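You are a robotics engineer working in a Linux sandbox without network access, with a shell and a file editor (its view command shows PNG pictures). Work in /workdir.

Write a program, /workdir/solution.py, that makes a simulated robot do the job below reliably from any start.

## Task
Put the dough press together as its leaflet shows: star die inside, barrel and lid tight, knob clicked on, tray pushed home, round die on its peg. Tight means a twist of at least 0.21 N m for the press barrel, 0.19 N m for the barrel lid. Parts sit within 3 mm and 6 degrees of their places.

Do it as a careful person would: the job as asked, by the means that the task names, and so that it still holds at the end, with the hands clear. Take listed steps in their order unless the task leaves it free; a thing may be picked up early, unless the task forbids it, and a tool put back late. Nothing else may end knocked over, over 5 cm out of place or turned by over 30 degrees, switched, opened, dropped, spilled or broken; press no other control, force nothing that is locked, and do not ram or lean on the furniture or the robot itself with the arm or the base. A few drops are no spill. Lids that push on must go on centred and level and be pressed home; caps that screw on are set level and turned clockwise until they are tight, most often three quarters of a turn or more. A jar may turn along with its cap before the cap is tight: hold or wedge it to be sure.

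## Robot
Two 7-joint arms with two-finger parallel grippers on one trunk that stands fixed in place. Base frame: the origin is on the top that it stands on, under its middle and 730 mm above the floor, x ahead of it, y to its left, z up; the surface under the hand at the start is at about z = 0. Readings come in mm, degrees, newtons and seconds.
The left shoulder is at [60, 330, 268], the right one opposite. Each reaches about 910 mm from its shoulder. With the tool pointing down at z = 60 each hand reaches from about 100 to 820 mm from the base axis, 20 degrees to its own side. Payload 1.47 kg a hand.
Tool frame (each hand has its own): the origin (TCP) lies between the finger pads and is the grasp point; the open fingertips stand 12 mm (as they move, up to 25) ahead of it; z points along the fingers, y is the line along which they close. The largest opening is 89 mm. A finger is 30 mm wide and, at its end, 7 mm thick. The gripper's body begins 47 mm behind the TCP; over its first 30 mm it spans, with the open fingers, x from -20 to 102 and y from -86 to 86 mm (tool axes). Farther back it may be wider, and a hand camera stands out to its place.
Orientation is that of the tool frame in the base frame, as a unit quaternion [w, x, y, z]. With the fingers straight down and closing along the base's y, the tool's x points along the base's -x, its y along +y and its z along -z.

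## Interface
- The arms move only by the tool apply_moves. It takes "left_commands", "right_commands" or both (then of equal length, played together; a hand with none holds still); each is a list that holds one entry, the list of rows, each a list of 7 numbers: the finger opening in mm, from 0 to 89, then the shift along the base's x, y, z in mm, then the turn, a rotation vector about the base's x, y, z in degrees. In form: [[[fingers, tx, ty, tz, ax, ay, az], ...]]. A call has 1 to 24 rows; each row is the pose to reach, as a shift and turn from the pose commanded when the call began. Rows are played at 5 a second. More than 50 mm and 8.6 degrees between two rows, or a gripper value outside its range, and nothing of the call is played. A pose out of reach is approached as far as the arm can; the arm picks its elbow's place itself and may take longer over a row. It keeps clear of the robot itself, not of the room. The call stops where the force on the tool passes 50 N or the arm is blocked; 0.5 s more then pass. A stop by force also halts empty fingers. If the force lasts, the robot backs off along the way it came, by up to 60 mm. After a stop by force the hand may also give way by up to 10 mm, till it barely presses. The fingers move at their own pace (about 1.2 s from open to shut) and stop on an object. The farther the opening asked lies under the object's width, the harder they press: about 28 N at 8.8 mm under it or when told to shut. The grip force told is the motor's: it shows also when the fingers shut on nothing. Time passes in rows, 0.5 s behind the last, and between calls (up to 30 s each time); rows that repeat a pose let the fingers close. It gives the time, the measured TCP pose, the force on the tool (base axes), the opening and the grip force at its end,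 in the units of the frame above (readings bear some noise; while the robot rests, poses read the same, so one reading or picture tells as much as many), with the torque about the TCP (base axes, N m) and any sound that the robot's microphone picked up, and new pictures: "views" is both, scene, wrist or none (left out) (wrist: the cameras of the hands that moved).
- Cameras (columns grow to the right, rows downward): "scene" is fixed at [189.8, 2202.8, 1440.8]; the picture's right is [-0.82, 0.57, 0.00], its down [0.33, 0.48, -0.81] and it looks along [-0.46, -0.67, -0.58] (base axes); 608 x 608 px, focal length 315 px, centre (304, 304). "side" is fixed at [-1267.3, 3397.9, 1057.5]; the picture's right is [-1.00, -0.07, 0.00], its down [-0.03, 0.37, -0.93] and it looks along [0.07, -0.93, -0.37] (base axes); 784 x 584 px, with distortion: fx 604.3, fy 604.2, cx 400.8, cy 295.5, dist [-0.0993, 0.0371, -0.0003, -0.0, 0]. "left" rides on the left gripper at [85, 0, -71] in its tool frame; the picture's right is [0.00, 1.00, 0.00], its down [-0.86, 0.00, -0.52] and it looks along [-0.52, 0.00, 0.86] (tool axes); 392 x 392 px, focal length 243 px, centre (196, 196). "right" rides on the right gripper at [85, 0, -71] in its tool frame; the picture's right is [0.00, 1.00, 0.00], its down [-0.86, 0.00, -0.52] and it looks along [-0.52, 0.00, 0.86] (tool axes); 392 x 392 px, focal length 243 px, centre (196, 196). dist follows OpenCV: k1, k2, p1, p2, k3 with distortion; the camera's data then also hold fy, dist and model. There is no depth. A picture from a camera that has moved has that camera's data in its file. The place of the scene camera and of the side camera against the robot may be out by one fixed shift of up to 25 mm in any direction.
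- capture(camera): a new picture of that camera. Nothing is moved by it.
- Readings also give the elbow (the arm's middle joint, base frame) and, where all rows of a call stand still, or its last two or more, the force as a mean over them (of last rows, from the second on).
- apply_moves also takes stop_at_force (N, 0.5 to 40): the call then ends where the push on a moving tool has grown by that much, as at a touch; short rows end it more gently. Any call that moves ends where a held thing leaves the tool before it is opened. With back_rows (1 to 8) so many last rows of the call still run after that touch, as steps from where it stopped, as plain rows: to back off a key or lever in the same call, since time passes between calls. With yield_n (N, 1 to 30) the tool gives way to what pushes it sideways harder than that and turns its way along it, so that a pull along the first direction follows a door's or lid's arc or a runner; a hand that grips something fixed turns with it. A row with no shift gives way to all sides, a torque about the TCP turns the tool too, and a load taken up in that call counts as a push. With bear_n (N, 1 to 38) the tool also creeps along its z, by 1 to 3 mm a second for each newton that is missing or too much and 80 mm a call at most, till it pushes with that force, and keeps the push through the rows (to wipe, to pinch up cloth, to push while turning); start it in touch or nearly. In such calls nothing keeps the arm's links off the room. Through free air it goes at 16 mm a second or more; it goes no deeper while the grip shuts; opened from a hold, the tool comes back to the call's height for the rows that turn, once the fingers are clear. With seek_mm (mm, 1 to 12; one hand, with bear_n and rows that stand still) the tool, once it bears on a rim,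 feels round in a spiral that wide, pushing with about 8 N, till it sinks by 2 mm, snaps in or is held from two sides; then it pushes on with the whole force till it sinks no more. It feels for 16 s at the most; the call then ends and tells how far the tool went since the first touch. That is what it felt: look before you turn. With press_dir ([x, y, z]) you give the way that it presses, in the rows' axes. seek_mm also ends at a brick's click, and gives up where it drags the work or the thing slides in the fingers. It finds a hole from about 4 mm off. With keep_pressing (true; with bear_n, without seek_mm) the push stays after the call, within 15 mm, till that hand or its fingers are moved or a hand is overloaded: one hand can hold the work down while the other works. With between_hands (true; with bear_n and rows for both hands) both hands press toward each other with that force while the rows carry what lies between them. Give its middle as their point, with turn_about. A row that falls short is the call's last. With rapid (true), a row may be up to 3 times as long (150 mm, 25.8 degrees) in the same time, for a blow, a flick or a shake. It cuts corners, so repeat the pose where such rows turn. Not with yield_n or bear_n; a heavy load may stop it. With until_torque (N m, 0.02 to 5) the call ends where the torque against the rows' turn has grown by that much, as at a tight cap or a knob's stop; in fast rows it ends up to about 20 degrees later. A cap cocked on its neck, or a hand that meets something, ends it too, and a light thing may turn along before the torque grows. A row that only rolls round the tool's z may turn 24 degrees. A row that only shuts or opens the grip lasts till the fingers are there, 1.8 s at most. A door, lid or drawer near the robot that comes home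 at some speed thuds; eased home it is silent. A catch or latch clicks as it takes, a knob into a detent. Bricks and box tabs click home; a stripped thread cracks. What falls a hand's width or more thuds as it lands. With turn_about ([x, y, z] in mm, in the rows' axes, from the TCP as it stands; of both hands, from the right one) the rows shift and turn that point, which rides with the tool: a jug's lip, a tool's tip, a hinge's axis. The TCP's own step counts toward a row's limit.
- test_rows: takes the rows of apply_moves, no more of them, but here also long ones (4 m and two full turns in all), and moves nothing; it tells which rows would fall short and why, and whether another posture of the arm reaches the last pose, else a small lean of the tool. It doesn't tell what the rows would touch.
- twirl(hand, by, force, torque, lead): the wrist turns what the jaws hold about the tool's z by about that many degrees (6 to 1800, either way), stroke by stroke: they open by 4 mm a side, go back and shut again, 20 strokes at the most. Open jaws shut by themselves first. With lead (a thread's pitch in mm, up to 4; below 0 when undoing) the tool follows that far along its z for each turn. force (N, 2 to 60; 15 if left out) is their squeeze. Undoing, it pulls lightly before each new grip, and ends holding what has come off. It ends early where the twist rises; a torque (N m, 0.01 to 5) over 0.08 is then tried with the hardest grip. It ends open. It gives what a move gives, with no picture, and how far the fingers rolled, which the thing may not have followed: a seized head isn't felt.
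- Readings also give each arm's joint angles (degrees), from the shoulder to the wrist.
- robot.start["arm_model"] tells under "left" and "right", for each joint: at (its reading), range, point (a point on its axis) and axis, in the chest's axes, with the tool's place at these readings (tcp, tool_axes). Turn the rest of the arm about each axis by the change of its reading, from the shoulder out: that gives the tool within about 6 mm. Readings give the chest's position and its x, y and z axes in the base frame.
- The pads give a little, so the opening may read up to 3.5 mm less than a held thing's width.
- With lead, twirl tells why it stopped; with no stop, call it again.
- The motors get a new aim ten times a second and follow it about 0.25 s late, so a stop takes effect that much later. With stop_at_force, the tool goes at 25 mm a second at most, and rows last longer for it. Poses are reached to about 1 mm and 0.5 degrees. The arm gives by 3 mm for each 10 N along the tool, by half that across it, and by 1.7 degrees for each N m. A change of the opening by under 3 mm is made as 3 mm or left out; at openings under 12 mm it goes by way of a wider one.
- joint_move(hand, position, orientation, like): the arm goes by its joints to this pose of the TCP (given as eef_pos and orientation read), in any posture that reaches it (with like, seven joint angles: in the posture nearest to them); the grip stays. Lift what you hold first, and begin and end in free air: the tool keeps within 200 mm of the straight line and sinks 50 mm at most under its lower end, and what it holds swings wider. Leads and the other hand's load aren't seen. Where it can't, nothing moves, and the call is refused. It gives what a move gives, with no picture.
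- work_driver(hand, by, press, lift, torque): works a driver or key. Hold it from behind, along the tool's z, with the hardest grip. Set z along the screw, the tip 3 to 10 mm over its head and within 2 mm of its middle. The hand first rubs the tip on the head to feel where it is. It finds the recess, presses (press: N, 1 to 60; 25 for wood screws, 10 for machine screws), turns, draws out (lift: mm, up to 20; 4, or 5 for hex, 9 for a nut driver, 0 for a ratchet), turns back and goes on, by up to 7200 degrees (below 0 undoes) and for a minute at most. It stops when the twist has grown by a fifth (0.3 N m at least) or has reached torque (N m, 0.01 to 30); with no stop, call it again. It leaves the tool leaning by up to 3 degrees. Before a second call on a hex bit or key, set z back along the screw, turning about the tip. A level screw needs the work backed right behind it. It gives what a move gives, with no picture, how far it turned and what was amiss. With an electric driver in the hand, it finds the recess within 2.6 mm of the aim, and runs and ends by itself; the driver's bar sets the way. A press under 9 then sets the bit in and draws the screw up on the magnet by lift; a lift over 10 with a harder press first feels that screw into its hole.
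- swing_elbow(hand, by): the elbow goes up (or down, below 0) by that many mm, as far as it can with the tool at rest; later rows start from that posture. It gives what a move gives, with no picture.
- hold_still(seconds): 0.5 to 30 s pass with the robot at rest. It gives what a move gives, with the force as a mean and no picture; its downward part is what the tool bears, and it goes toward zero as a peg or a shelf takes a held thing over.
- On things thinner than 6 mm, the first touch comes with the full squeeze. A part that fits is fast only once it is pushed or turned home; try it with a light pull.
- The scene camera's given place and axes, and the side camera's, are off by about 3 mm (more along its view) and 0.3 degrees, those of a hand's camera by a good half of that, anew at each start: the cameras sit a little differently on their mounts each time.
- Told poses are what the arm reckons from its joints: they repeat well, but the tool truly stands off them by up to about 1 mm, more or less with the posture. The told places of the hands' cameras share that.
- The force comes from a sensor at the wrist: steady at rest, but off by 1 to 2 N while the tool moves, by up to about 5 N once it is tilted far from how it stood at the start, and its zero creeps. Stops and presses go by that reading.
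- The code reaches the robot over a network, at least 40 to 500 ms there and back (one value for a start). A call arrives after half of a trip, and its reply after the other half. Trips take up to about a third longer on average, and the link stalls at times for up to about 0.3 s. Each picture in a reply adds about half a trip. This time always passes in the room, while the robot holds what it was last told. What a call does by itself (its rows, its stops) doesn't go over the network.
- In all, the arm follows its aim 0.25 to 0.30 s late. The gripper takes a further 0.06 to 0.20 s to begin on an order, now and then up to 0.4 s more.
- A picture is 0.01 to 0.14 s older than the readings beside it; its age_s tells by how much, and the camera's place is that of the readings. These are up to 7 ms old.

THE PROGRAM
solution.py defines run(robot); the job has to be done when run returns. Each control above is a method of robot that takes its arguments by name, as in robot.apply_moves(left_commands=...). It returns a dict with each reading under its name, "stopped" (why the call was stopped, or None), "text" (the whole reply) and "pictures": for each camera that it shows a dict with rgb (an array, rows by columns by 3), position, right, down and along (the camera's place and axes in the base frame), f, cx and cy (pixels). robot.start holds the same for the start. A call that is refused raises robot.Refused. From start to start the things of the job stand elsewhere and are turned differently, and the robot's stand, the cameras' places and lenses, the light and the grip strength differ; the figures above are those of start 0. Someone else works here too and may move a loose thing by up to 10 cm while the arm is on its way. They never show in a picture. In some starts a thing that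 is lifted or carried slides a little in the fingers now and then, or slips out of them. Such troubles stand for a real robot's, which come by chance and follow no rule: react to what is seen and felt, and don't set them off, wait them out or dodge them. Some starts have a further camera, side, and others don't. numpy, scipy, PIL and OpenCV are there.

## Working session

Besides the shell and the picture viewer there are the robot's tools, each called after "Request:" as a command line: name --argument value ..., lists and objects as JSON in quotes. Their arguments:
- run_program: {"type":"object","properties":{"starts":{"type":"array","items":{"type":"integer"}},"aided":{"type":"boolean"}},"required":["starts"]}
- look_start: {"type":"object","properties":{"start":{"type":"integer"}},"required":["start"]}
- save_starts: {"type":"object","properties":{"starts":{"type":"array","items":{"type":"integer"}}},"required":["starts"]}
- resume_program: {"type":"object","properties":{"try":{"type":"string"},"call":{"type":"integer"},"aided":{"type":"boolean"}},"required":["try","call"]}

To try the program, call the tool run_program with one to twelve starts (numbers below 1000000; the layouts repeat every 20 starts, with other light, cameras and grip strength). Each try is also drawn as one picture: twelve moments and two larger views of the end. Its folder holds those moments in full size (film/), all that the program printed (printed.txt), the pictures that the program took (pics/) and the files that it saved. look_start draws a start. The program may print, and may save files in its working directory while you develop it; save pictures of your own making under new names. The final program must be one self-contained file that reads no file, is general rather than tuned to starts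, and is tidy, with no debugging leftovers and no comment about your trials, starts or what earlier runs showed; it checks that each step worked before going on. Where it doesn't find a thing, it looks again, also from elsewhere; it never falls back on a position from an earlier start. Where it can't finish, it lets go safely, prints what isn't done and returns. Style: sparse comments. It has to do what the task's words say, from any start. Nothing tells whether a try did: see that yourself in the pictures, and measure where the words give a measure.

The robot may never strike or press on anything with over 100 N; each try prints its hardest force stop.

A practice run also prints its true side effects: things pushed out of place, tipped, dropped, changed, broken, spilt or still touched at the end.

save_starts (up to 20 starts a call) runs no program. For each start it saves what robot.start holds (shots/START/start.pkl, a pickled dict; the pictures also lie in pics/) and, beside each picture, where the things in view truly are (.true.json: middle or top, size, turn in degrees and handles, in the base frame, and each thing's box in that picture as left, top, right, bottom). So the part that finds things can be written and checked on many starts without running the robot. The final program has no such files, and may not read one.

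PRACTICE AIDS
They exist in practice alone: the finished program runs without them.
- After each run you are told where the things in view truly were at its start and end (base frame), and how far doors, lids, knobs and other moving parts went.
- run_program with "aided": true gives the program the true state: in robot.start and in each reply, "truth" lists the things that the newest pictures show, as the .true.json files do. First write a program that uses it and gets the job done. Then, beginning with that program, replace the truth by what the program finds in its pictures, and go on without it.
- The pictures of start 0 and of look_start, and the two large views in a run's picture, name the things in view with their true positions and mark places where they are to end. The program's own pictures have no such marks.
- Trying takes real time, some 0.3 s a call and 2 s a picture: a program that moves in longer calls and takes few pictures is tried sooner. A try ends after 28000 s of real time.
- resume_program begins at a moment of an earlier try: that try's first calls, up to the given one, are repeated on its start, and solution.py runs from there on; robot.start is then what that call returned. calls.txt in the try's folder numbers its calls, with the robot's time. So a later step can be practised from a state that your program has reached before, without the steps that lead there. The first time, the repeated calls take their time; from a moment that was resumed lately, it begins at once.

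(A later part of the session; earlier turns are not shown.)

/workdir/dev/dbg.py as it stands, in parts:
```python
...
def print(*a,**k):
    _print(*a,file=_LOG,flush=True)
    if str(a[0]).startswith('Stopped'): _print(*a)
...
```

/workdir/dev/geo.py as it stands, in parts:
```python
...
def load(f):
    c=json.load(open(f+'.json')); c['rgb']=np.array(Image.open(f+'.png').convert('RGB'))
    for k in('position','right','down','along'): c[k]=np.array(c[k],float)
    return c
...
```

Request:
run_program --starts '[1010,1011,1012,1013,1014,1015,1016,1017,1018,1019,1020,1021]' --aided false

```text
start 1010: the program ran to its end; ended at 737 s after 377 calls; force stops 0; side effects: none; picture: runs/044_start1010/film.png
truly, at the start (base frame, mm): star die middle [179.0, 21.0, 6.0], turned -51.0 degrees; plunger middle [335.0, 175.0, 63.0], turned 44.0 degrees; catch tray middle [366.0, 357.0, 13.0], turned -146.0 degrees; round die middle [335.0, -256.0, 6.0], turned 37.0 degrees; press barrel middle [406.0, -67.0, 27.0], turned 95.0 degrees; barrel lid middle [166.0, 111.0, 10.0], turned -141.0 degrees; palm knob middle [272.0, -331.0, 15.0], turned 86.0 degrees; dough press leaflet middle [561.0, -57.0, 133.0], turned -90.0 degrees
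truly, at the end (base frame, mm): plunger middle [319.0, -20.0, 159.0], turned 60.0 degrees; catch tray middle [298.0, -19.0, 25.0], turned 90.0 degrees; round die middle [290.0, -124.0, 18.0], turned -99.0 degrees; press barrel middle [320.0, -20.0, 127.0], turned 90.0 degrees; barrel lid middle [320.0, -20.0, 176.0], turned 152.0 degrees; palm knob middle [319.0, -20.0, 224.0], turned 114.0 degrees

start 1011: the program ran to its end; ended at 706 s after 347 calls; force stops 0; side effects: none; picture: runs/044_start1011/film.png
truly, at the start (base frame, mm): star die middle [480.0, 141.0, 6.0], turned -114.0 degrees; plunger middle [454.0, -42.0, 63.0], turned -50.0 degrees; catch tray middle [385.0, 282.0, 13.0], turned -121.0 degrees; round die middle [236.0, 44.0, 6.0], turned 149.0 degrees; press barrel middle [243.0, -308.0, 27.0], turned -135.0 degrees; barrel lid middle [372.0, 170.0, 10.0], turned 115.0 degrees; palm knob middle [457.0, -258.0, 15.0], turned 112.0 degrees; caddy handle middle [460.0, 430.0, 67.0], turned -90.0 degrees; dough press leaflet middle [624.0, -90.0, 133.0], turned -90.0 degrees; dye pot middle [360.0, 420.0, 29.0], turned -90.0 degrees
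truly, at the end (base frame, mm): plunger middle [370.0, -70.0, 159.0], turned -61.0 degrees; catch tray middle [349.0, -71.0, 25.0], turned 90.0 degrees; round die middle [339.0, -174.0, 18.0], turned 76.0 degrees; press barrel middle [370.0, -70.0, 127.0], turned 93.0 degrees; barrel lid middle [370.0, -70.0, 176.0], turned 138.0 degrees; palm knob middle [370.0, -70.0, 224.0], turned 162.0 degrees

start 1012: the program ran to its end; ended at 876 s after 413 calls; force stops 0; side effects: none; picture: runs/044_start1012/film.png
truly, at the start (base frame, mm): star die middle [204.0, 182.0, 6.0], turned 35.0 degrees; plunger middle [332.0, 283.0, 63.0], turned 14.0 degrees; catch tray middle [183.0, 392.0, 13.0], turned -2.0 degrees; round die middle [225.0, -187.0, 6.0], turned -165.0 degrees; press barrel middle [206.0, -332.0, 27.0], turned -50.0 degrees; barrel lid middle [359.0, 114.0, 10.0], turned -62.0 degrees; palm knob middle [97.0, -10.0, 15.0], turned -119.0 degrees; dough press leaflet middle [524.0, 10.0, 133.0], turned -90.0 degrees; caddy handle middle [360.0, 530.0, 67.0], turned -90.0 degrees; dye pot middle [260.0, 520.0, 29.0], turned -90.0 degrees
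truly, at the end (base frame, mm): plunger middle [270.0, 30.0, 159.0], turned 52.0 degrees; catch tray middle [248.0, 30.0, 25.0], turned 89.0 degrees; round die middle [241.0, -74.0, 18.0], turned 160.0 degrees; press barrel middle [270.0, 30.0, 127.0], turned -115.0 degrees; barrel lid middle [270.0, 30.0, 176.0], turned -130.0 degrees; palm knob middle [270.0, 30.0, 224.0], turned 12.0 degrees

start 1013: the program ran to its end; ended at 749 s after 361 calls; force stops 0; side effects: none; picture: runs/044_start1013/film.png
truly, at the start (base frame, mm): star die middle [353.0, 249.0, 6.0], turned 170.0 degrees; plunger middle [428.0, -3.0, 63.0], turned 12.0 degrees; catch tray middle [115.0, 109.0, 13.0], turned 69.0 degrees; round die middle [421.0, 133.0, 6.0], turned -34.0 degrees; press barrel middle [361.0, -287.0, 27.0], turned 80.0 degrees; barrel lid middle [175.0, 231.0, 10.0], turned -35.0 degrees; palm knob middle [374.0, -103.0, 15.0], turned 178.0 degrees; dough press leaflet middle [574.0, 60.0, 133.0], turned -90.0 degrees
truly, at the end (base frame, mm): star die middle [321.0, 80.0, 90.0], turned -166.0 degrees; plunger middle [320.0, 80.0, 159.0], turned 31.0 degrees; catch tray middle [298.0, 81.0, 25.0], turned -90.0 degrees; round die middle [290.0, -24.0, 18.0], turned 86.0 degrees; press barrel middle [320.0, 80.0, 127.0], turned -16.0 degrees; barrel lid middle [320.0, 80.0, 176.0], turned -133.0 degrees; palm knob middle [320.0, 80.0, 224.0], turned -118.0 degrees

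start 1014: the program ran to its end; ended at 764 s after 380 calls; force stops 0; side effects: none; picture: runs/044_start1014/film.png
truly, at the start (base frame, mm): star die middle [244.0, -221.0, 6.0], turned 48.0 degrees; plunger middle [393.0, 120.0, 63.0], turned 127.0 degrees; catch tray middle [188.0, 257.0, 13.0], turned 165.0 degrees; round die middle [169.0, -190.0, 6.0], turned 20.0 degrees; press barrel middle [377.0, -359.0, 27.0], turned 128.0 degrees; barrel lid middle [452.0, 23.0, 10.0], turned 90.0 degrees; palm knob middle [205.0, -417.0, 15.0], turned 81.0 degrees; dough press leaflet middle [626.0, -94.0, 133.0], turned -90.0 degrees
truly, at the end (base frame, mm): plunger middle [370.0, -70.0, 159.0], turned 144.0 degrees; catch tray middle [348.0, -70.0, 25.0], turned 90.0 degrees; round die middle [341.0, -175.0, 18.0], turned -92.0 degrees; press barrel middle [370.0, -70.0, 127.0], turned -29.0 degrees; barrel lid middle [370.0, -70.0, 176.0], turned 65.0 degrees; palm knob middle [370.0, -70.0, 224.0], turned 100.0 degrees

start 1015: the program ran to its end; ended at 699 s after 340 calls; force stops 0; side effects: none; picture: runs/044_start1015/film.png
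truly, at the start (base frame, mm): star die middle [386.0, 375.0, 6.0], turned 175.0 degrees; plunger middle [114.0, 73.0, 63.0], turned -64.0 degrees; catch tray middle [213.0, 254.0, 13.0], turned -135.0 degrees; round die middle [146.0, -45.0, 6.0], turned 47.0 degrees; press barrel middle [355.0, -209.0, 27.0], turned 16.0 degrees; barrel lid middle [389.0, 214.0, 10.0], turned 136.0 degrees; palm knob middle [405.0, -110.0, 15.0], turned -47.0 degrees; dough press leaflet middle [571.0, 117.0, 133.0], turned -88.0 degrees; caddy handle middle [410.0, 580.0, 67.0], turned -90.0 degrees; dye pot middle [310.0, 570.0, 29.0], turned -90.0 degrees
truly, at the end (base frame, mm): star die middle [320.0, 80.0, 90.0], turned 80.0 degrees; plunger middle [320.0, 80.0, 159.0], turned -64.0 degrees; catch tray middle [298.0, 81.0, 25.0], turned 90.0 degrees; round die middle [290.0, -24.0, 18.0], turned -58.0 degrees; press barrel middle [320.0, 80.0, 127.0], turned 113.0 degrees; barrel lid middle [320.0, 80.0, 176.0], turned 134.0 degrees; palm knob middle [320.0, 80.0, 224.0], turned 2.0 degrees

start 1016: the program ran to its end; ended at 939 s after 392 calls; force stops 0; side effects: none; picture: runs/044_start1016/film.png
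truly, at the start (base frame, mm): star die middle [359.0, 107.0, 6.0], turned -49.0 degrees; plunger middle [189.0, -27.0, 63.0], turned -113.0 degrees; catch tray middle [96.0, 174.0, 13.0], turned -38.0 degrees; round die middle [323.0, -231.0, 6.0], turned 5.0 degrees; press barrel middle [256.0, -419.0, 27.0], turned -70.0 degrees; barrel lid middle [359.0, 217.0, 10.0], turned -73.0 degrees; palm knob middle [91.0, -117.0, 15.0], turned -162.0 degrees; dough press leaflet middle [574.0, -40.0, 133.0], turned -90.0 degrees
truly, at the end (base frame, mm): star die middle [320.0, -19.0, 90.0], turned -33.0 degrees; plunger middle [320.0, -20.0, 159.0], turned -94.0 degrees; catch tray middle [298.0, -20.0, 25.0], turned 90.0 degrees; round die middle [290.0, -125.0, 18.0], turned -121.0 degrees; press barrel middle [320.0, -20.0, 127.0], turned 146.0 degrees; barrel lid middle [320.0, -20.0, 176.0], turned -111.0 degrees; palm knob middle [320.0, -20.0, 224.0], turned 156.0 degrees

start 1017: the program ran to its end; ended at 813 s after 431 calls; force stops 0; side effects: none; picture: runs/044_start1017/film.png
truly, at the start (base frame, mm): star die middle [256.0, -25.0, 6.0], turned -105.0 degrees; plunger middle [404.0, 164.0, 63.0], turned 13.0 degrees; catch tray middle [204.0, 202.0, 13.0], turned 51.0 degrees; round die middle [193.0, -113.0, 6.0], turned -29.0 degrees; press barrel middle [134.0, -1.0, 27.0], turned -146.0 degrees; barrel lid middle [319.0, 183.0, 10.0], turned -18.0 degrees; palm knob middle [301.0, -180.0, 15.0], turned 6.0 degrees; dough press leaflet middle [624.0, 10.0, 133.0], turned -90.0 degrees; caddy handle middle [460.0, 530.0, 67.0], turned -90.0 degrees
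truly, at the end (base frame, mm): plunger middle [370.0, 30.0, 159.0], turned 21.0 degrees; catch tray middle [348.0, 31.0, 25.0], turned -90.0 degrees; round die middle [340.0, -75.0, 18.0], turned -127.0 degrees; press barrel middle [370.0, 30.0, 127.0], turned 54.0 degrees; barrel lid middle [370.0, 30.0, 176.0], turned -46.0 degrees; palm knob middle [370.0, 30.0, 224.0], turned -7.0 degrees

start 1018: the program ran to its end; ended at 760 s after 355 calls; force stops 0; side effects: none; picture: runs/044_start1018/film.png
truly, at the start (base frame, mm): star die middle [213.0, 142.0, 6.0], turned -75.0 degrees; plunger middle [540.0, 352.0, 63.0], turned 108.0 degrees; catch tray middle [332.0, 216.0, 13.0], turned 15.0 degrees; round die middle [179.0, -8.0, 6.0], turned 54.0 degrees; press barrel middle [233.0, -243.0, 27.0], turned 99.0 degrees; barrel lid middle [186.0, 256.0, 10.0], turned 165.0 degrees; palm knob middle [442.0, -300.0, 15.0], turned 51.0 degrees; dough press leaflet middle [596.0, 35.0, 133.0], turned -90.0 degrees
truly, at the end (base frame, mm): plunger middle [370.0, 30.0, 159.0], turned 90.0 degrees; catch tray middle [348.0, 30.0, 25.0], turned 90.0 degrees; round die middle [340.0, -74.0, 18.0], turned -123.0 degrees; press barrel middle [370.0, 30.0, 127.0], turned 161.0 degrees; barrel lid middle [370.0, 30.0, 176.0], turned 130.0 degrees; palm knob middle [370.0, 30.0, 224.0], turned 85.0 degrees

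start 1019: the program ran to its end; ended at 679 s after 357 calls; force stops 0; side effects: none; picture: runs/044_start1019/film.png
truly, at the start (base frame, mm): star die middle [231.0, 28.0, 6.0], turned -93.0 degrees; plunger middle [475.0, -40.0, 63.0], turned 179.0 degrees; catch tray middle [298.0, 234.0, 13.0], turned 29.0 degrees; press barrel middle [425.0, -200.0, 27.0], turned 40.0 degrees; barrel lid middle [482.0, 299.0, 10.0], turned 162.0 degrees; palm knob middle [365.0, -338.0, 15.0], turned 42.0 degrees; dough press leaflet middle [608.0, 29.0, 133.0], turned -91.0 degrees
truly, at the end (base frame, mm): plunger middle [370.0, 30.0, 159.0], turned -167.0 degrees; catch tray middle [348.0, 30.0, 25.0], turned 90.0 degrees; round die middle [340.0, -74.0, 18.0], turned 93.0 degrees; press barrel middle [370.0, 30.0, 127.0], turned -51.0 degrees; barrel lid middle [370.0, 30.0, 176.0], turned 147.0 degrees; palm knob middle [370.0, 30.0, 224.0], turned 132.0 degrees

start 1020: the program ran to its end; ended at 673 s after 339 calls; force stops 0; side effects: none; picture: runs/044_start1020/film.png
truly, at the start (base frame, mm): star die middle [334.0, 78.0, 6.0], turned -93.0 degrees; plunger middle [592.0, 159.0, 63.0], turned -108.0 degrees; catch tray middle [355.0, 174.0, 13.0], turned 66.0 degrees; round die middle [313.0, -283.0, 6.0], turned 31.0 degrees; press barrel middle [218.0, -258.0, 27.0], turned -98.0 degrees; barrel lid middle [182.0, -82.0, 10.0], turned 133.0 degrees; palm knob middle [368.0, -412.0, 15.0], turned -84.0 degrees; dough press leaflet middle [591.0, -112.0, 133.0], turned -90.0 degrees
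truly, at the end (base frame, mm): star die middle [370.0, -70.0, 90.0], turned -122.0 degrees; plunger middle [370.0, -70.0, 159.0], turned -172.0 degrees; catch tray middle [349.0, -71.0, 25.0], turned -90.0 degrees; round die middle [339.0, -175.0, 18.0], turned -12.0 degrees; press barrel middle [370.0, -70.0, 127.0], turned 6.0 degrees; barrel lid middle [370.0, -70.0, 176.0], turned 173.0 degrees; palm knob middle [370.0, -70.0, 224.0], turned 22.0 degrees

start 1021: the program ran to its end; ended at 777 s after 345 calls; force stops 0; side effects: none; picture: runs/044_start1021/film.png
truly, at the start (base frame, mm): star die middle [232.0, 148.0, 6.0], turned 115.0 degrees; plunger middle [121.0, 136.0, 63.0], turned -120.0 degrees; catch tray middle [380.0, 383.0, 13.0], turned -161.0 degrees; round die middle [207.0, -49.0, 6.0], turned -65.0 degrees; press barrel middle [194.0, -246.0, 27.0], turned 96.0 degrees; barrel lid middle [467.0, -141.0, 10.0], turned 87.0 degrees; palm knob middle [317.0, -187.0, 15.0], turned 164.0 degrees; dough press leaflet middle [624.0, 10.0, 133.0], turned -90.0 degrees; caddy handle middle [460.0, 530.0, 67.0], turned -90.0 degrees; dye pot middle [360.0, 520.0, 29.0], turned -90.0 degrees; pot lid middle [260.0, 520.0, 11.0], turned -90.0 degrees
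truly, at the end (base frame, mm): star die middle [370.0, 31.0, 90.0], turned 108.0 degrees; plunger middle [370.0, 30.0, 159.0], turned -144.0 degrees; catch tray middle [348.0, 31.0, 25.0], turned 90.0 degrees; round die middle [340.0, -74.0, 18.0], turned 178.0 degrees; press barrel middle [370.0, 30.0, 127.0], turned 83.0 degrees; barrel lid middle [370.0, 30.0, 176.0], turned 126.0 degrees; palm knob middle [370.0, 30.0, 224.0], turned 149.0 degrees
```

```bash
cd /workdir && md5sum solution.py dev_bak7/solution_final.py && for d in runs/044_*; do echo "$d printed: $(wc -c < $d/printed.txt) bytes; twirls: $(grep -c twirl $d/calls.txt); holds: $(grep -c hold_still $d/calls.txt)"; done; ls runs/044_start1016 runs/044_start1016/film; head -20 runs/044_start1016/calls.txt | cut -c1-220
```

```text
534587079d7d00bed243cc81db4dd791  solution.py
534587079d7d00bed243cc81db4dd791  dev_bak7/solution_final.py
runs/044_start1010 printed: 0 bytes; twirls: 2; holds: 55
runs/044_start1011 printed: 0 bytes; twirls: 2; holds: 49
runs/044_start1012 printed: 0 bytes; twirls: 2; holds: 58
runs/044_start1013 printed: 0 bytes; twirls: 2; holds: 52
runs/044_start1014 printed: 0 bytes; twirls: 2; holds: 55
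runs/044_start1015 printed: 0 bytes; twirls: 2; holds: 50
runs/044_start1016 printed: 0 bytes; twirls: 2; holds: 56
runs/044_start1017 printed: 0 bytes; twirls: 2; holds: 69
runs/044_start1018 printed: 0 bytes; twirls: 2; holds: 55
runs/044_start1019 printed: 0 bytes; twirls: 2; holds: 52
runs/044_start1020 printed: 0 bytes; twirls: 2; holds: 50
runs/044_start1021 printed: 0 bytes; twirls: 2; holds: 50
runs/044_start1016:
calls.txt
film
film.png
pics
printed.txt
solution.py

runs/044_start1016/film:
00_0s.png
01_35s.png
02_63s.png
03_103s.png
04_131s.png
05_186s.png
06_235s.png
07_378s.png
08_470s.png
09_706s.png
10_828s.png
11_939s.png
1 1.3 s hold_still
2 1.8 s capture
3 4.5 s joint_move
4 6.7 s joint_move
5 8.3 s joint_move
6 12.0 s joint_move
7 15.9 s joint_move
8 17.4 s hold_still
9 17.9 s capture
10 21.6 s joint_move
11 23.1 s hold_still
12 23.7 s capture
13 28.0 s joint_move
14 29.6 s hold_still
15 30.0 s capture
16 32.5 s joint_move
17 34.6 s joint_move
18 37.4 s joint_move
19 40.2 s joint_move
20 43.2 s joint_move
```

View /workdir/runs/044_start1016/film.png

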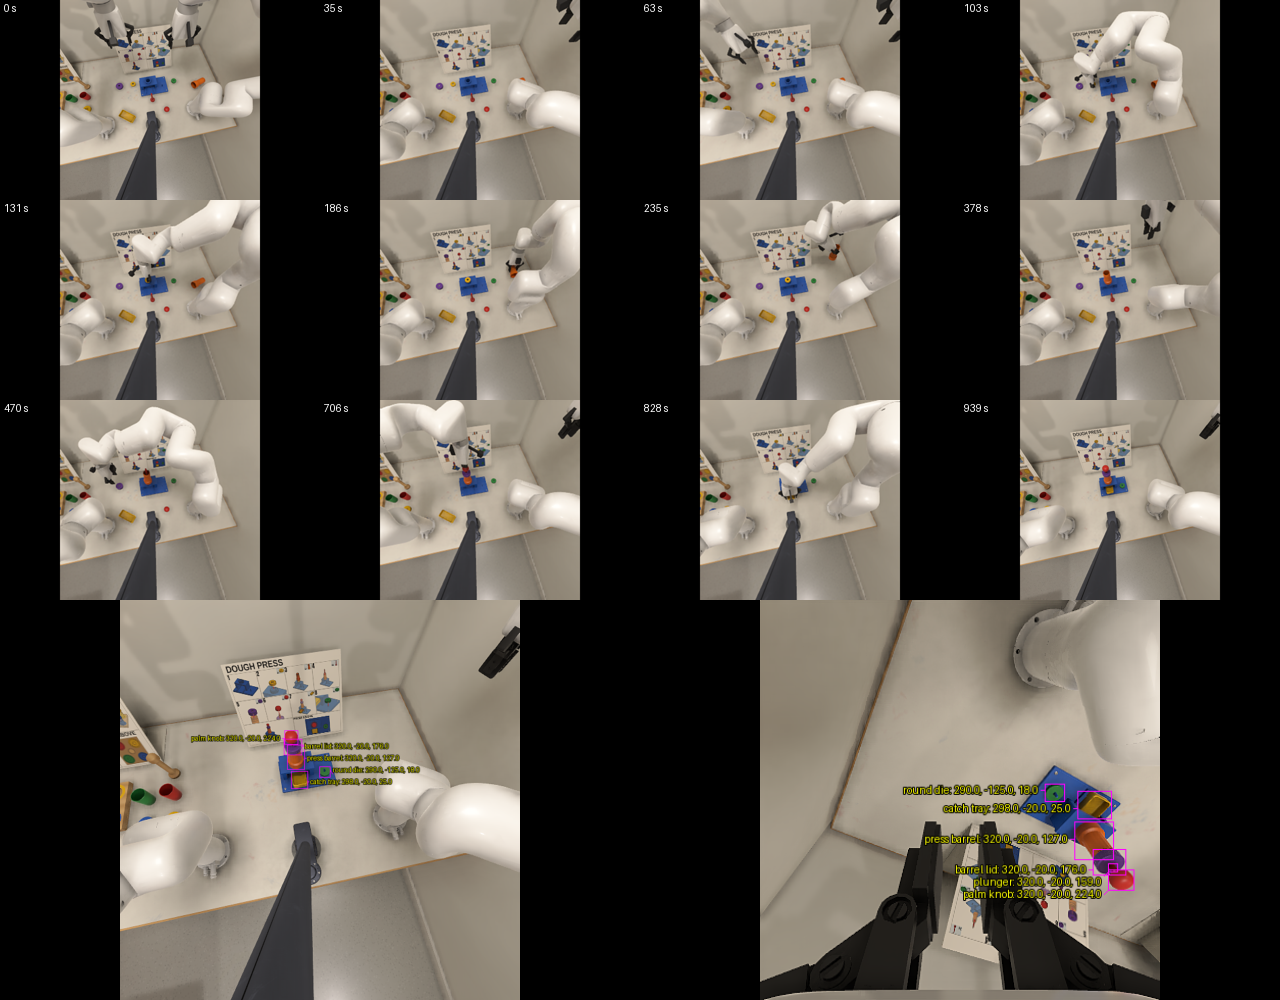

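View /workdir/runs/044_start1017/film.png

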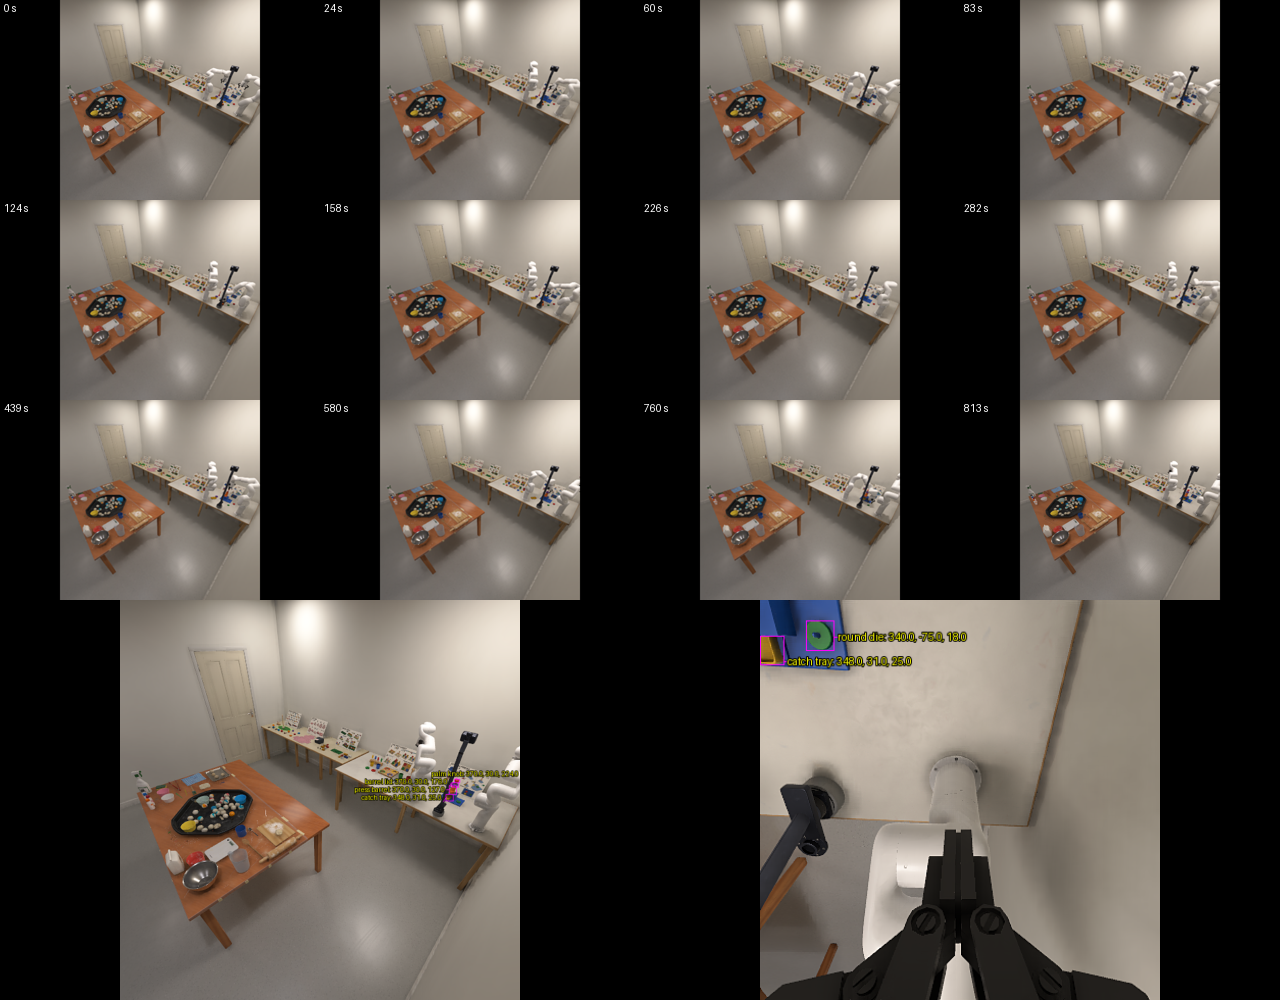

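```bash
cd /workdir && cat runs/044_start10*/calls.txt | awk '{ $1="";$2="";$3=""; print }' | cut -c1-110 | sed 's/[0-9.]\+/N/g' | sort | uniq -c | sort -rn | head -20; ls runs/044_start1017/pics | head -12; ls runs/044_start1017/pics | wc -l; cat runs/044_start1017/pics/$(ls runs/044_start1017/pics | grep json | sed -n 8p) | head -c 700; echo; for d in runs/044_*; do echo "$d captures $(grep -c capture $d/calls.txt) twirl at: $(grep twirl $d/calls.txt | cut -d' ' -f1,2 | tr '\n' ';')"; done
```

```text
   2130    apply_moves
    983    joint_move
    651    hold_still
    649    capture
     24    twirl
000_left.json
000_left.png
000_right.json
000_right.png
000_scene.json
000_scene.png
000_side.json
000_side.png
002_left.json
002_left.png
004_right.json
004_right.png
144
{"position": [388.4, 11.4, 327.3], "right": [0.4853, -0.8744, 0.0015], "down": [-0.8399, -0.4657, 0.2788], "along": [-0.2432, -0.1366, -0.9603], "f": 242.6, "cx": 196.0, "cy": 196.0, "age_s": 0.039}
runs/044_start1010 captures 55 twirl at: 144 301.0;232 496.4;
runs/044_start1011 captures 49 twirl at: 141 296.1;208 470.0;
runs/044_start1012 captures 58 twirl at: 132 294.6;204 484.2;
runs/044_start1013 captures 52 twirl at: 132 288.0;220 500.2;
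runs/044_start1014 captures 55 twirl at: 128 275.3;196 444.3;
runs/044_start1015 captures 50 twirl at: 140 295.3;207 472.1;
runs/044_start1016 captures 56 twirl at: 143 358.4;219 572.6;
runs/044_start1017 captures 68 twirl at: 198 374.9;289 579.8;
runs/044_start1018 captures 54 twirl at: 122 283.6;226 520.6;
runs/044_start1019 captures 52 twirl at: 143 284.2;210 442.9;
runs/044_start1020 captures 50 twirl at: 131 272.0;201 447.3;
runs/044_start1021 captures 50 twirl at: 122 284.5;214 538.2;
```

```bash
cd /workdir && cat > dev/sheet44.py <<'E'
import glob, os, sys, json, cv2, numpy as np
stands={1010:(320,-20),1011:(370,-70),1012:(270,30),1013:(320,80),1014:(370,-70),1015:(320,80),1016:(320,-20),1017:(370,30),1018:(370,30),1019:(370,30),1020:(370,-70),1021:(370,30)}
tiles=[]
for s,(x,y) in stands.items():
    d=f'runs/044_start{s}'
    tw=int([l.split()[0] for l in open(d+'/calls.txt') if 'twirl' in l][0])
    pics=[p for p in sorted(glob.glob(d+'/pics/*.png')) if ('left' in p or 'right' in p) and 0<int(os.path.basename(p).split('_')[0])<tw]
    p=pics[-1]
    im=cv2.imread(p); c=json.load(open(p[:-4]+'.json'))
    v=np.array([x,y,92.])-c['position']
    u=(c['cx']+c['f']*v@c['right']/(v@c['along']), c['cy']+c['f']*v@c['down']/(v@c['along']))
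    cv2.circle(im,(int(u[0]),int(u[1])),3,(255,0,255),1)
    cv2.putText(im,f'{s} {os.path.basename(p)[:-4]}',(5,18),0,0.55,(0,0,0),2)
    tiles.append(im)
cv2.imwrite('dev/sheet_die44.png',np.vstack([np.hstack(tiles[i:i+4]) for i in range(0,12,4)]))
for s in stands:
    d=f'runs/044_start{s}'
    pics=[p for p in sorted(glob.glob(d+'/pics/*.png')) if ('left' in p or 'right' in p) and int(os.path.basename(p).split('_')[0])>0]
    t=[]
    for p in pics:
        im=cv2.resize(cv2.imread(p),(160,160),interpolation=cv2.INTER_AREA)
        cv2.putText(im,os.path.basename(p)[:5],(3,13),0,0.45,(0,0,0),1)
        t.append(im)
    while len(t)%10: t.append(np.zeros((160,160,3),np.uint8))
    cv2.imwrite(f'dev/sheet44_{s}.png',np.vstack([np.hstack(t[i:i+10]) for i in range(0,len(t),10)]))
E
python3 dev/sheet44.py && ls dev/sheet*44*
```

```text
dev/sheet44.py
dev/sheet44_1010.png
dev/sheet44_1011.png
dev/sheet44_1012.png
dev/sheet44_1013.png
dev/sheet44_1014.png
dev/sheet44_1015.png
dev/sheet44_1016.png
dev/sheet44_1017.png
dev/sheet44_1018.png
dev/sheet44_1019.png
dev/sheet44_1020.png
dev/sheet44_1021.png
dev/sheet_die44.png
```

View /workdir/dev/sheet_die44.png

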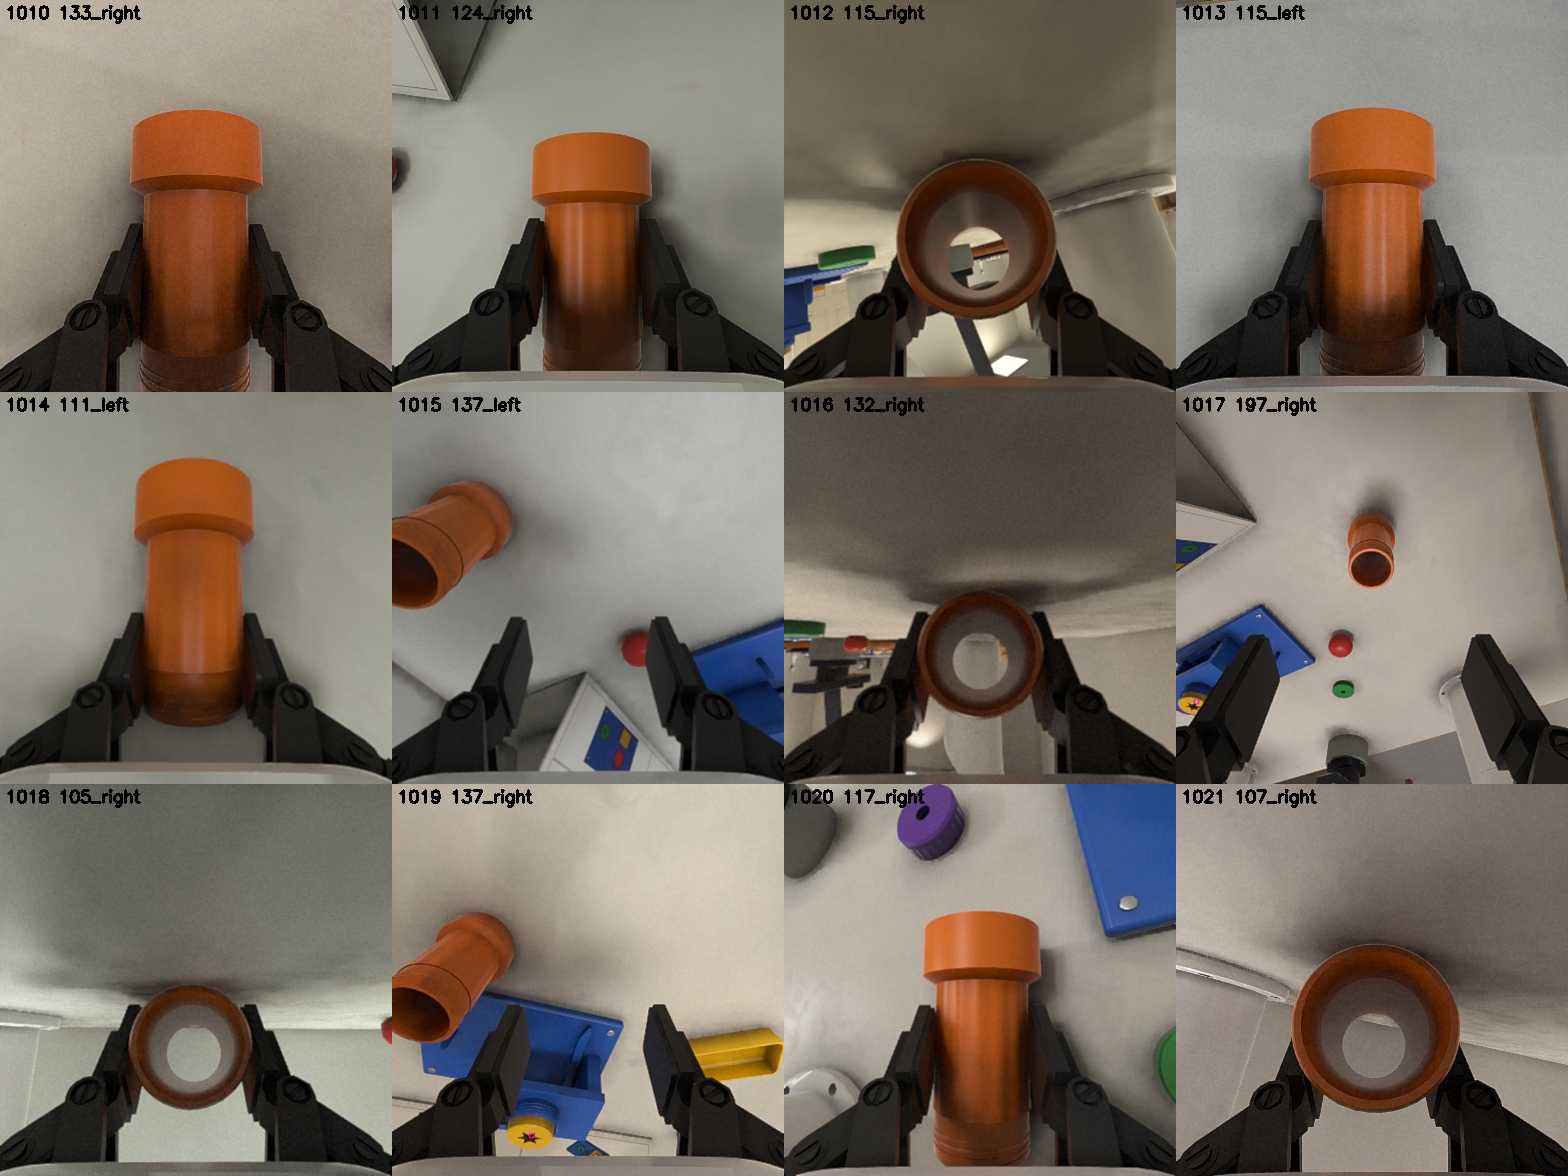

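View /workdir/dev/sheet44_1017.png

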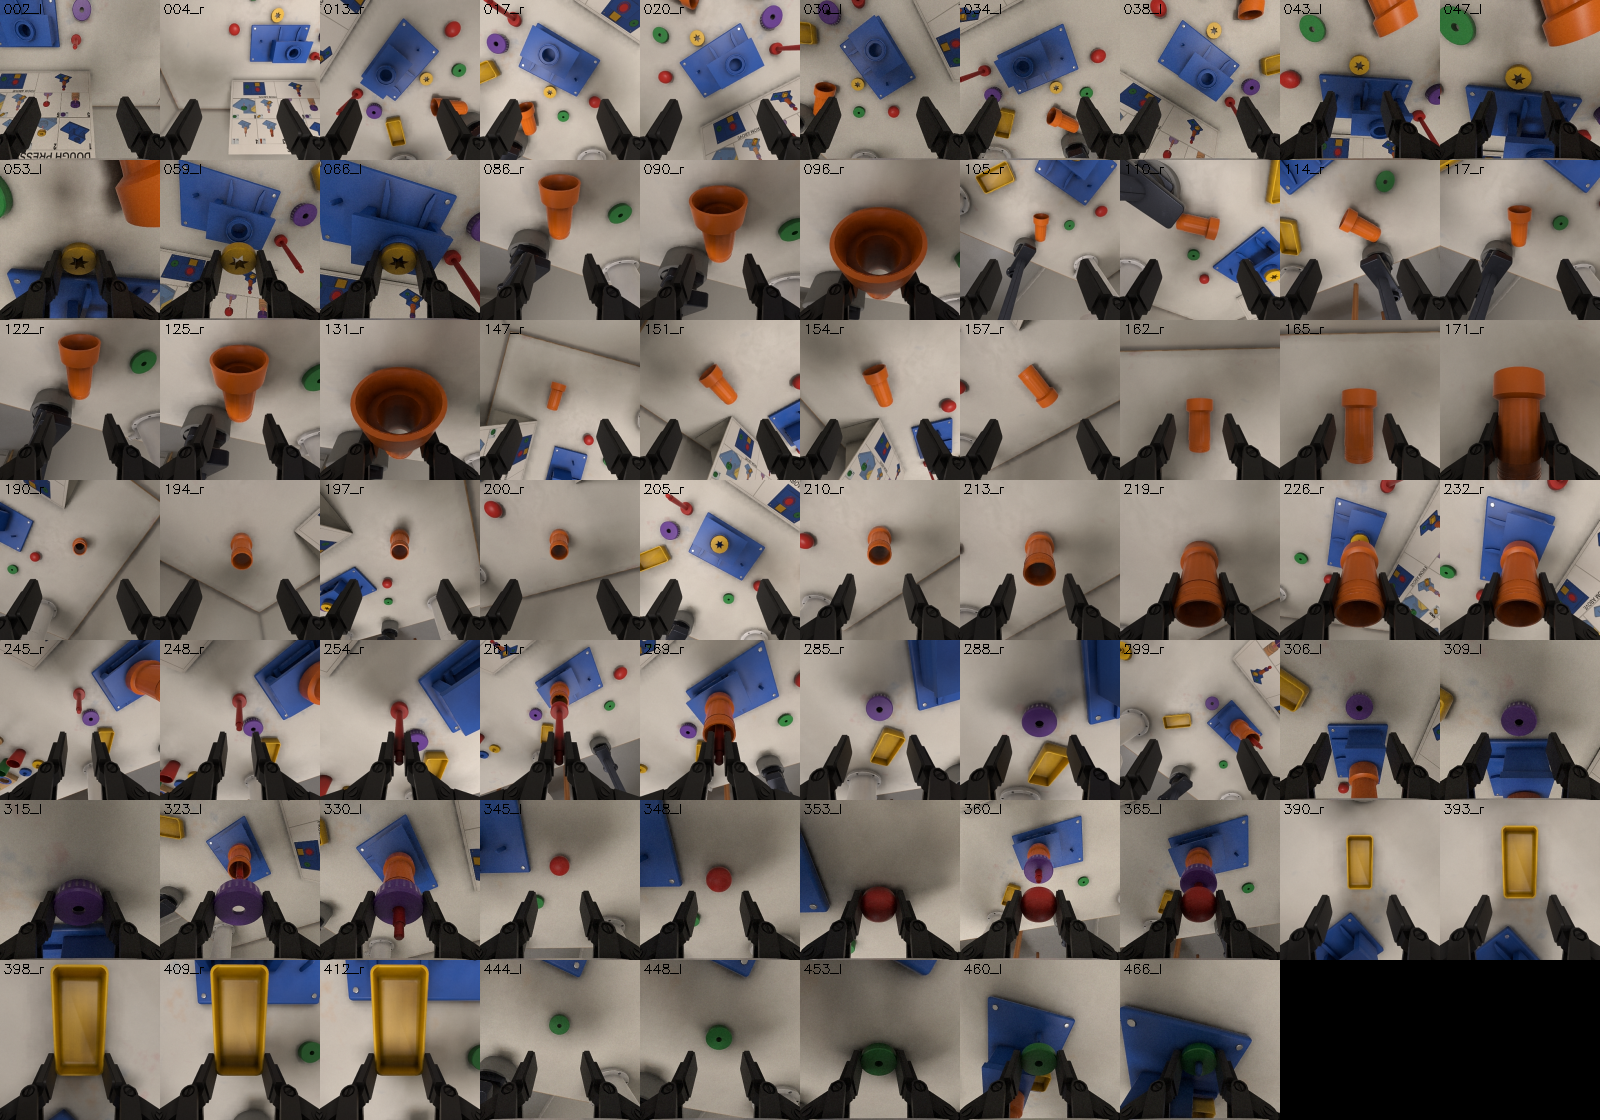

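```bash
cd /workdir && cat > dev/sheet44b.py <<'E'
import glob, os, json, cv2, numpy as np
stands={1010:(320,-20),1011:(370,-70),1012:(270,30),1013:(320,80),1014:(370,-70),1015:(320,80),1016:(320,-20),1017:(370,30),1018:(370,30),1019:(370,30),1020:(370,-70),1021:(370,30)}
H={'red':(2,11),'orange':(22,9),'yellow':(45,11),'green':(133,25),'purple':(265,18)}
tiles=[]
for s,(x,y) in stands.items():
    d=f'runs/044_start{s}'
    pics=[p for p in sorted(glob.glob(d+'/pics/*.png')) if ('left' in p or 'right' in p) and int(os.path.basename(p).split('_')[0])>0]
    got=None
    for p in pics:
        c=json.load(open(p[:-4]+'.json'))
        dn,al=np.array(c['down']),np.array(c['along'])
        tx=-0.857*dn-0.515*al; tz=-0.515*dn+0.857*al
        tcp=np.array(c['position'])-85*tx+71*tz
        im=cv2.imread(p)
        h,sa,v=cv2.split(cv2.cvtColor(im.astype(np.float32)/255,cv2.COLOR_BGR2HSV))
        o=((abs(h-20)<10)&(sa>.5))[200:330,160:232].mean()
        if got is None and np.hypot(tcp[0]-x,tcp[1]-y)<15 and o>.4 and tcp[2]>190:
            got=p
            cv2.putText(im,f'{s} {os.path.basename(p)[:-4]}',(5,18),0,0.55,(0,0,0),2)
            tiles.append(im[:300])
    print(s,got)
while len(tiles)<12: tiles.append(0*tiles[0])
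cv2.imwrite('dev/sheet_die44b.png',np.vstack([np.hstack(tiles[i:i+4]) for i in range(0,12,4)]))
for name,group in (('a',(1010,1011,1012)),('b',(1013,1014,1015)),('c',(1016,1018)),('d',(1019,1020,1021))):
    rows=[]
    for s in group:
        d=f'runs/044_start{s}'
        pics=[p for p in sorted(glob.glob(d+'/pics/*.png')) if ('left' in p or 'right' in p) and int(os.path.basename(p).split('_')[0])>0][8:]
        t=[]
        for p in pics:
            im=cv2.resize(cv2.imread(p),(120,120),interpolation=cv2.INTER_AREA)
            cv2.putText(im,os.path.basename(p)[:5],(3,11),0,0.38,(0,0,0),1)
            t.append(im)
        while len(t)%13: t.append(np.zeros((120,120,3),np.uint8))
        bar=np.zeros((16,13*120,3),np.uint8); cv2.putText(bar,str(s),(3,13),0,0.5,(255,255,255),1)
        rows+= [bar]+[np.hstack(t[i:i+13]) for i in range(0,len(t),13)]
    cv2.imwrite(f'dev/sheet44_{name}.png',np.vstack(rows))
E
python3 dev/sheet44b.py
```

```text
1010 runs/044_start1010/pics/167_right.png
1011 runs/044_start1011/pics/163_right.png
1012 runs/044_start1012/pics/155_right.png
1013 runs/044_start1013/pics/154_left.png
1014 runs/044_start1014/pics/147_left.png
1015 runs/044_start1015/pics/163_right.png
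1016 runs/044_start1016/pics/169_right.png
1017 runs/044_start1017/pics/226_right.png
1018 runs/044_start1018/pics/142_left.png
1019 runs/044_start1019/pics/165_left.png
1020 runs/044_start1020/pics/153_right.png
1021 runs/044_start1021/pics/144_right.png
```

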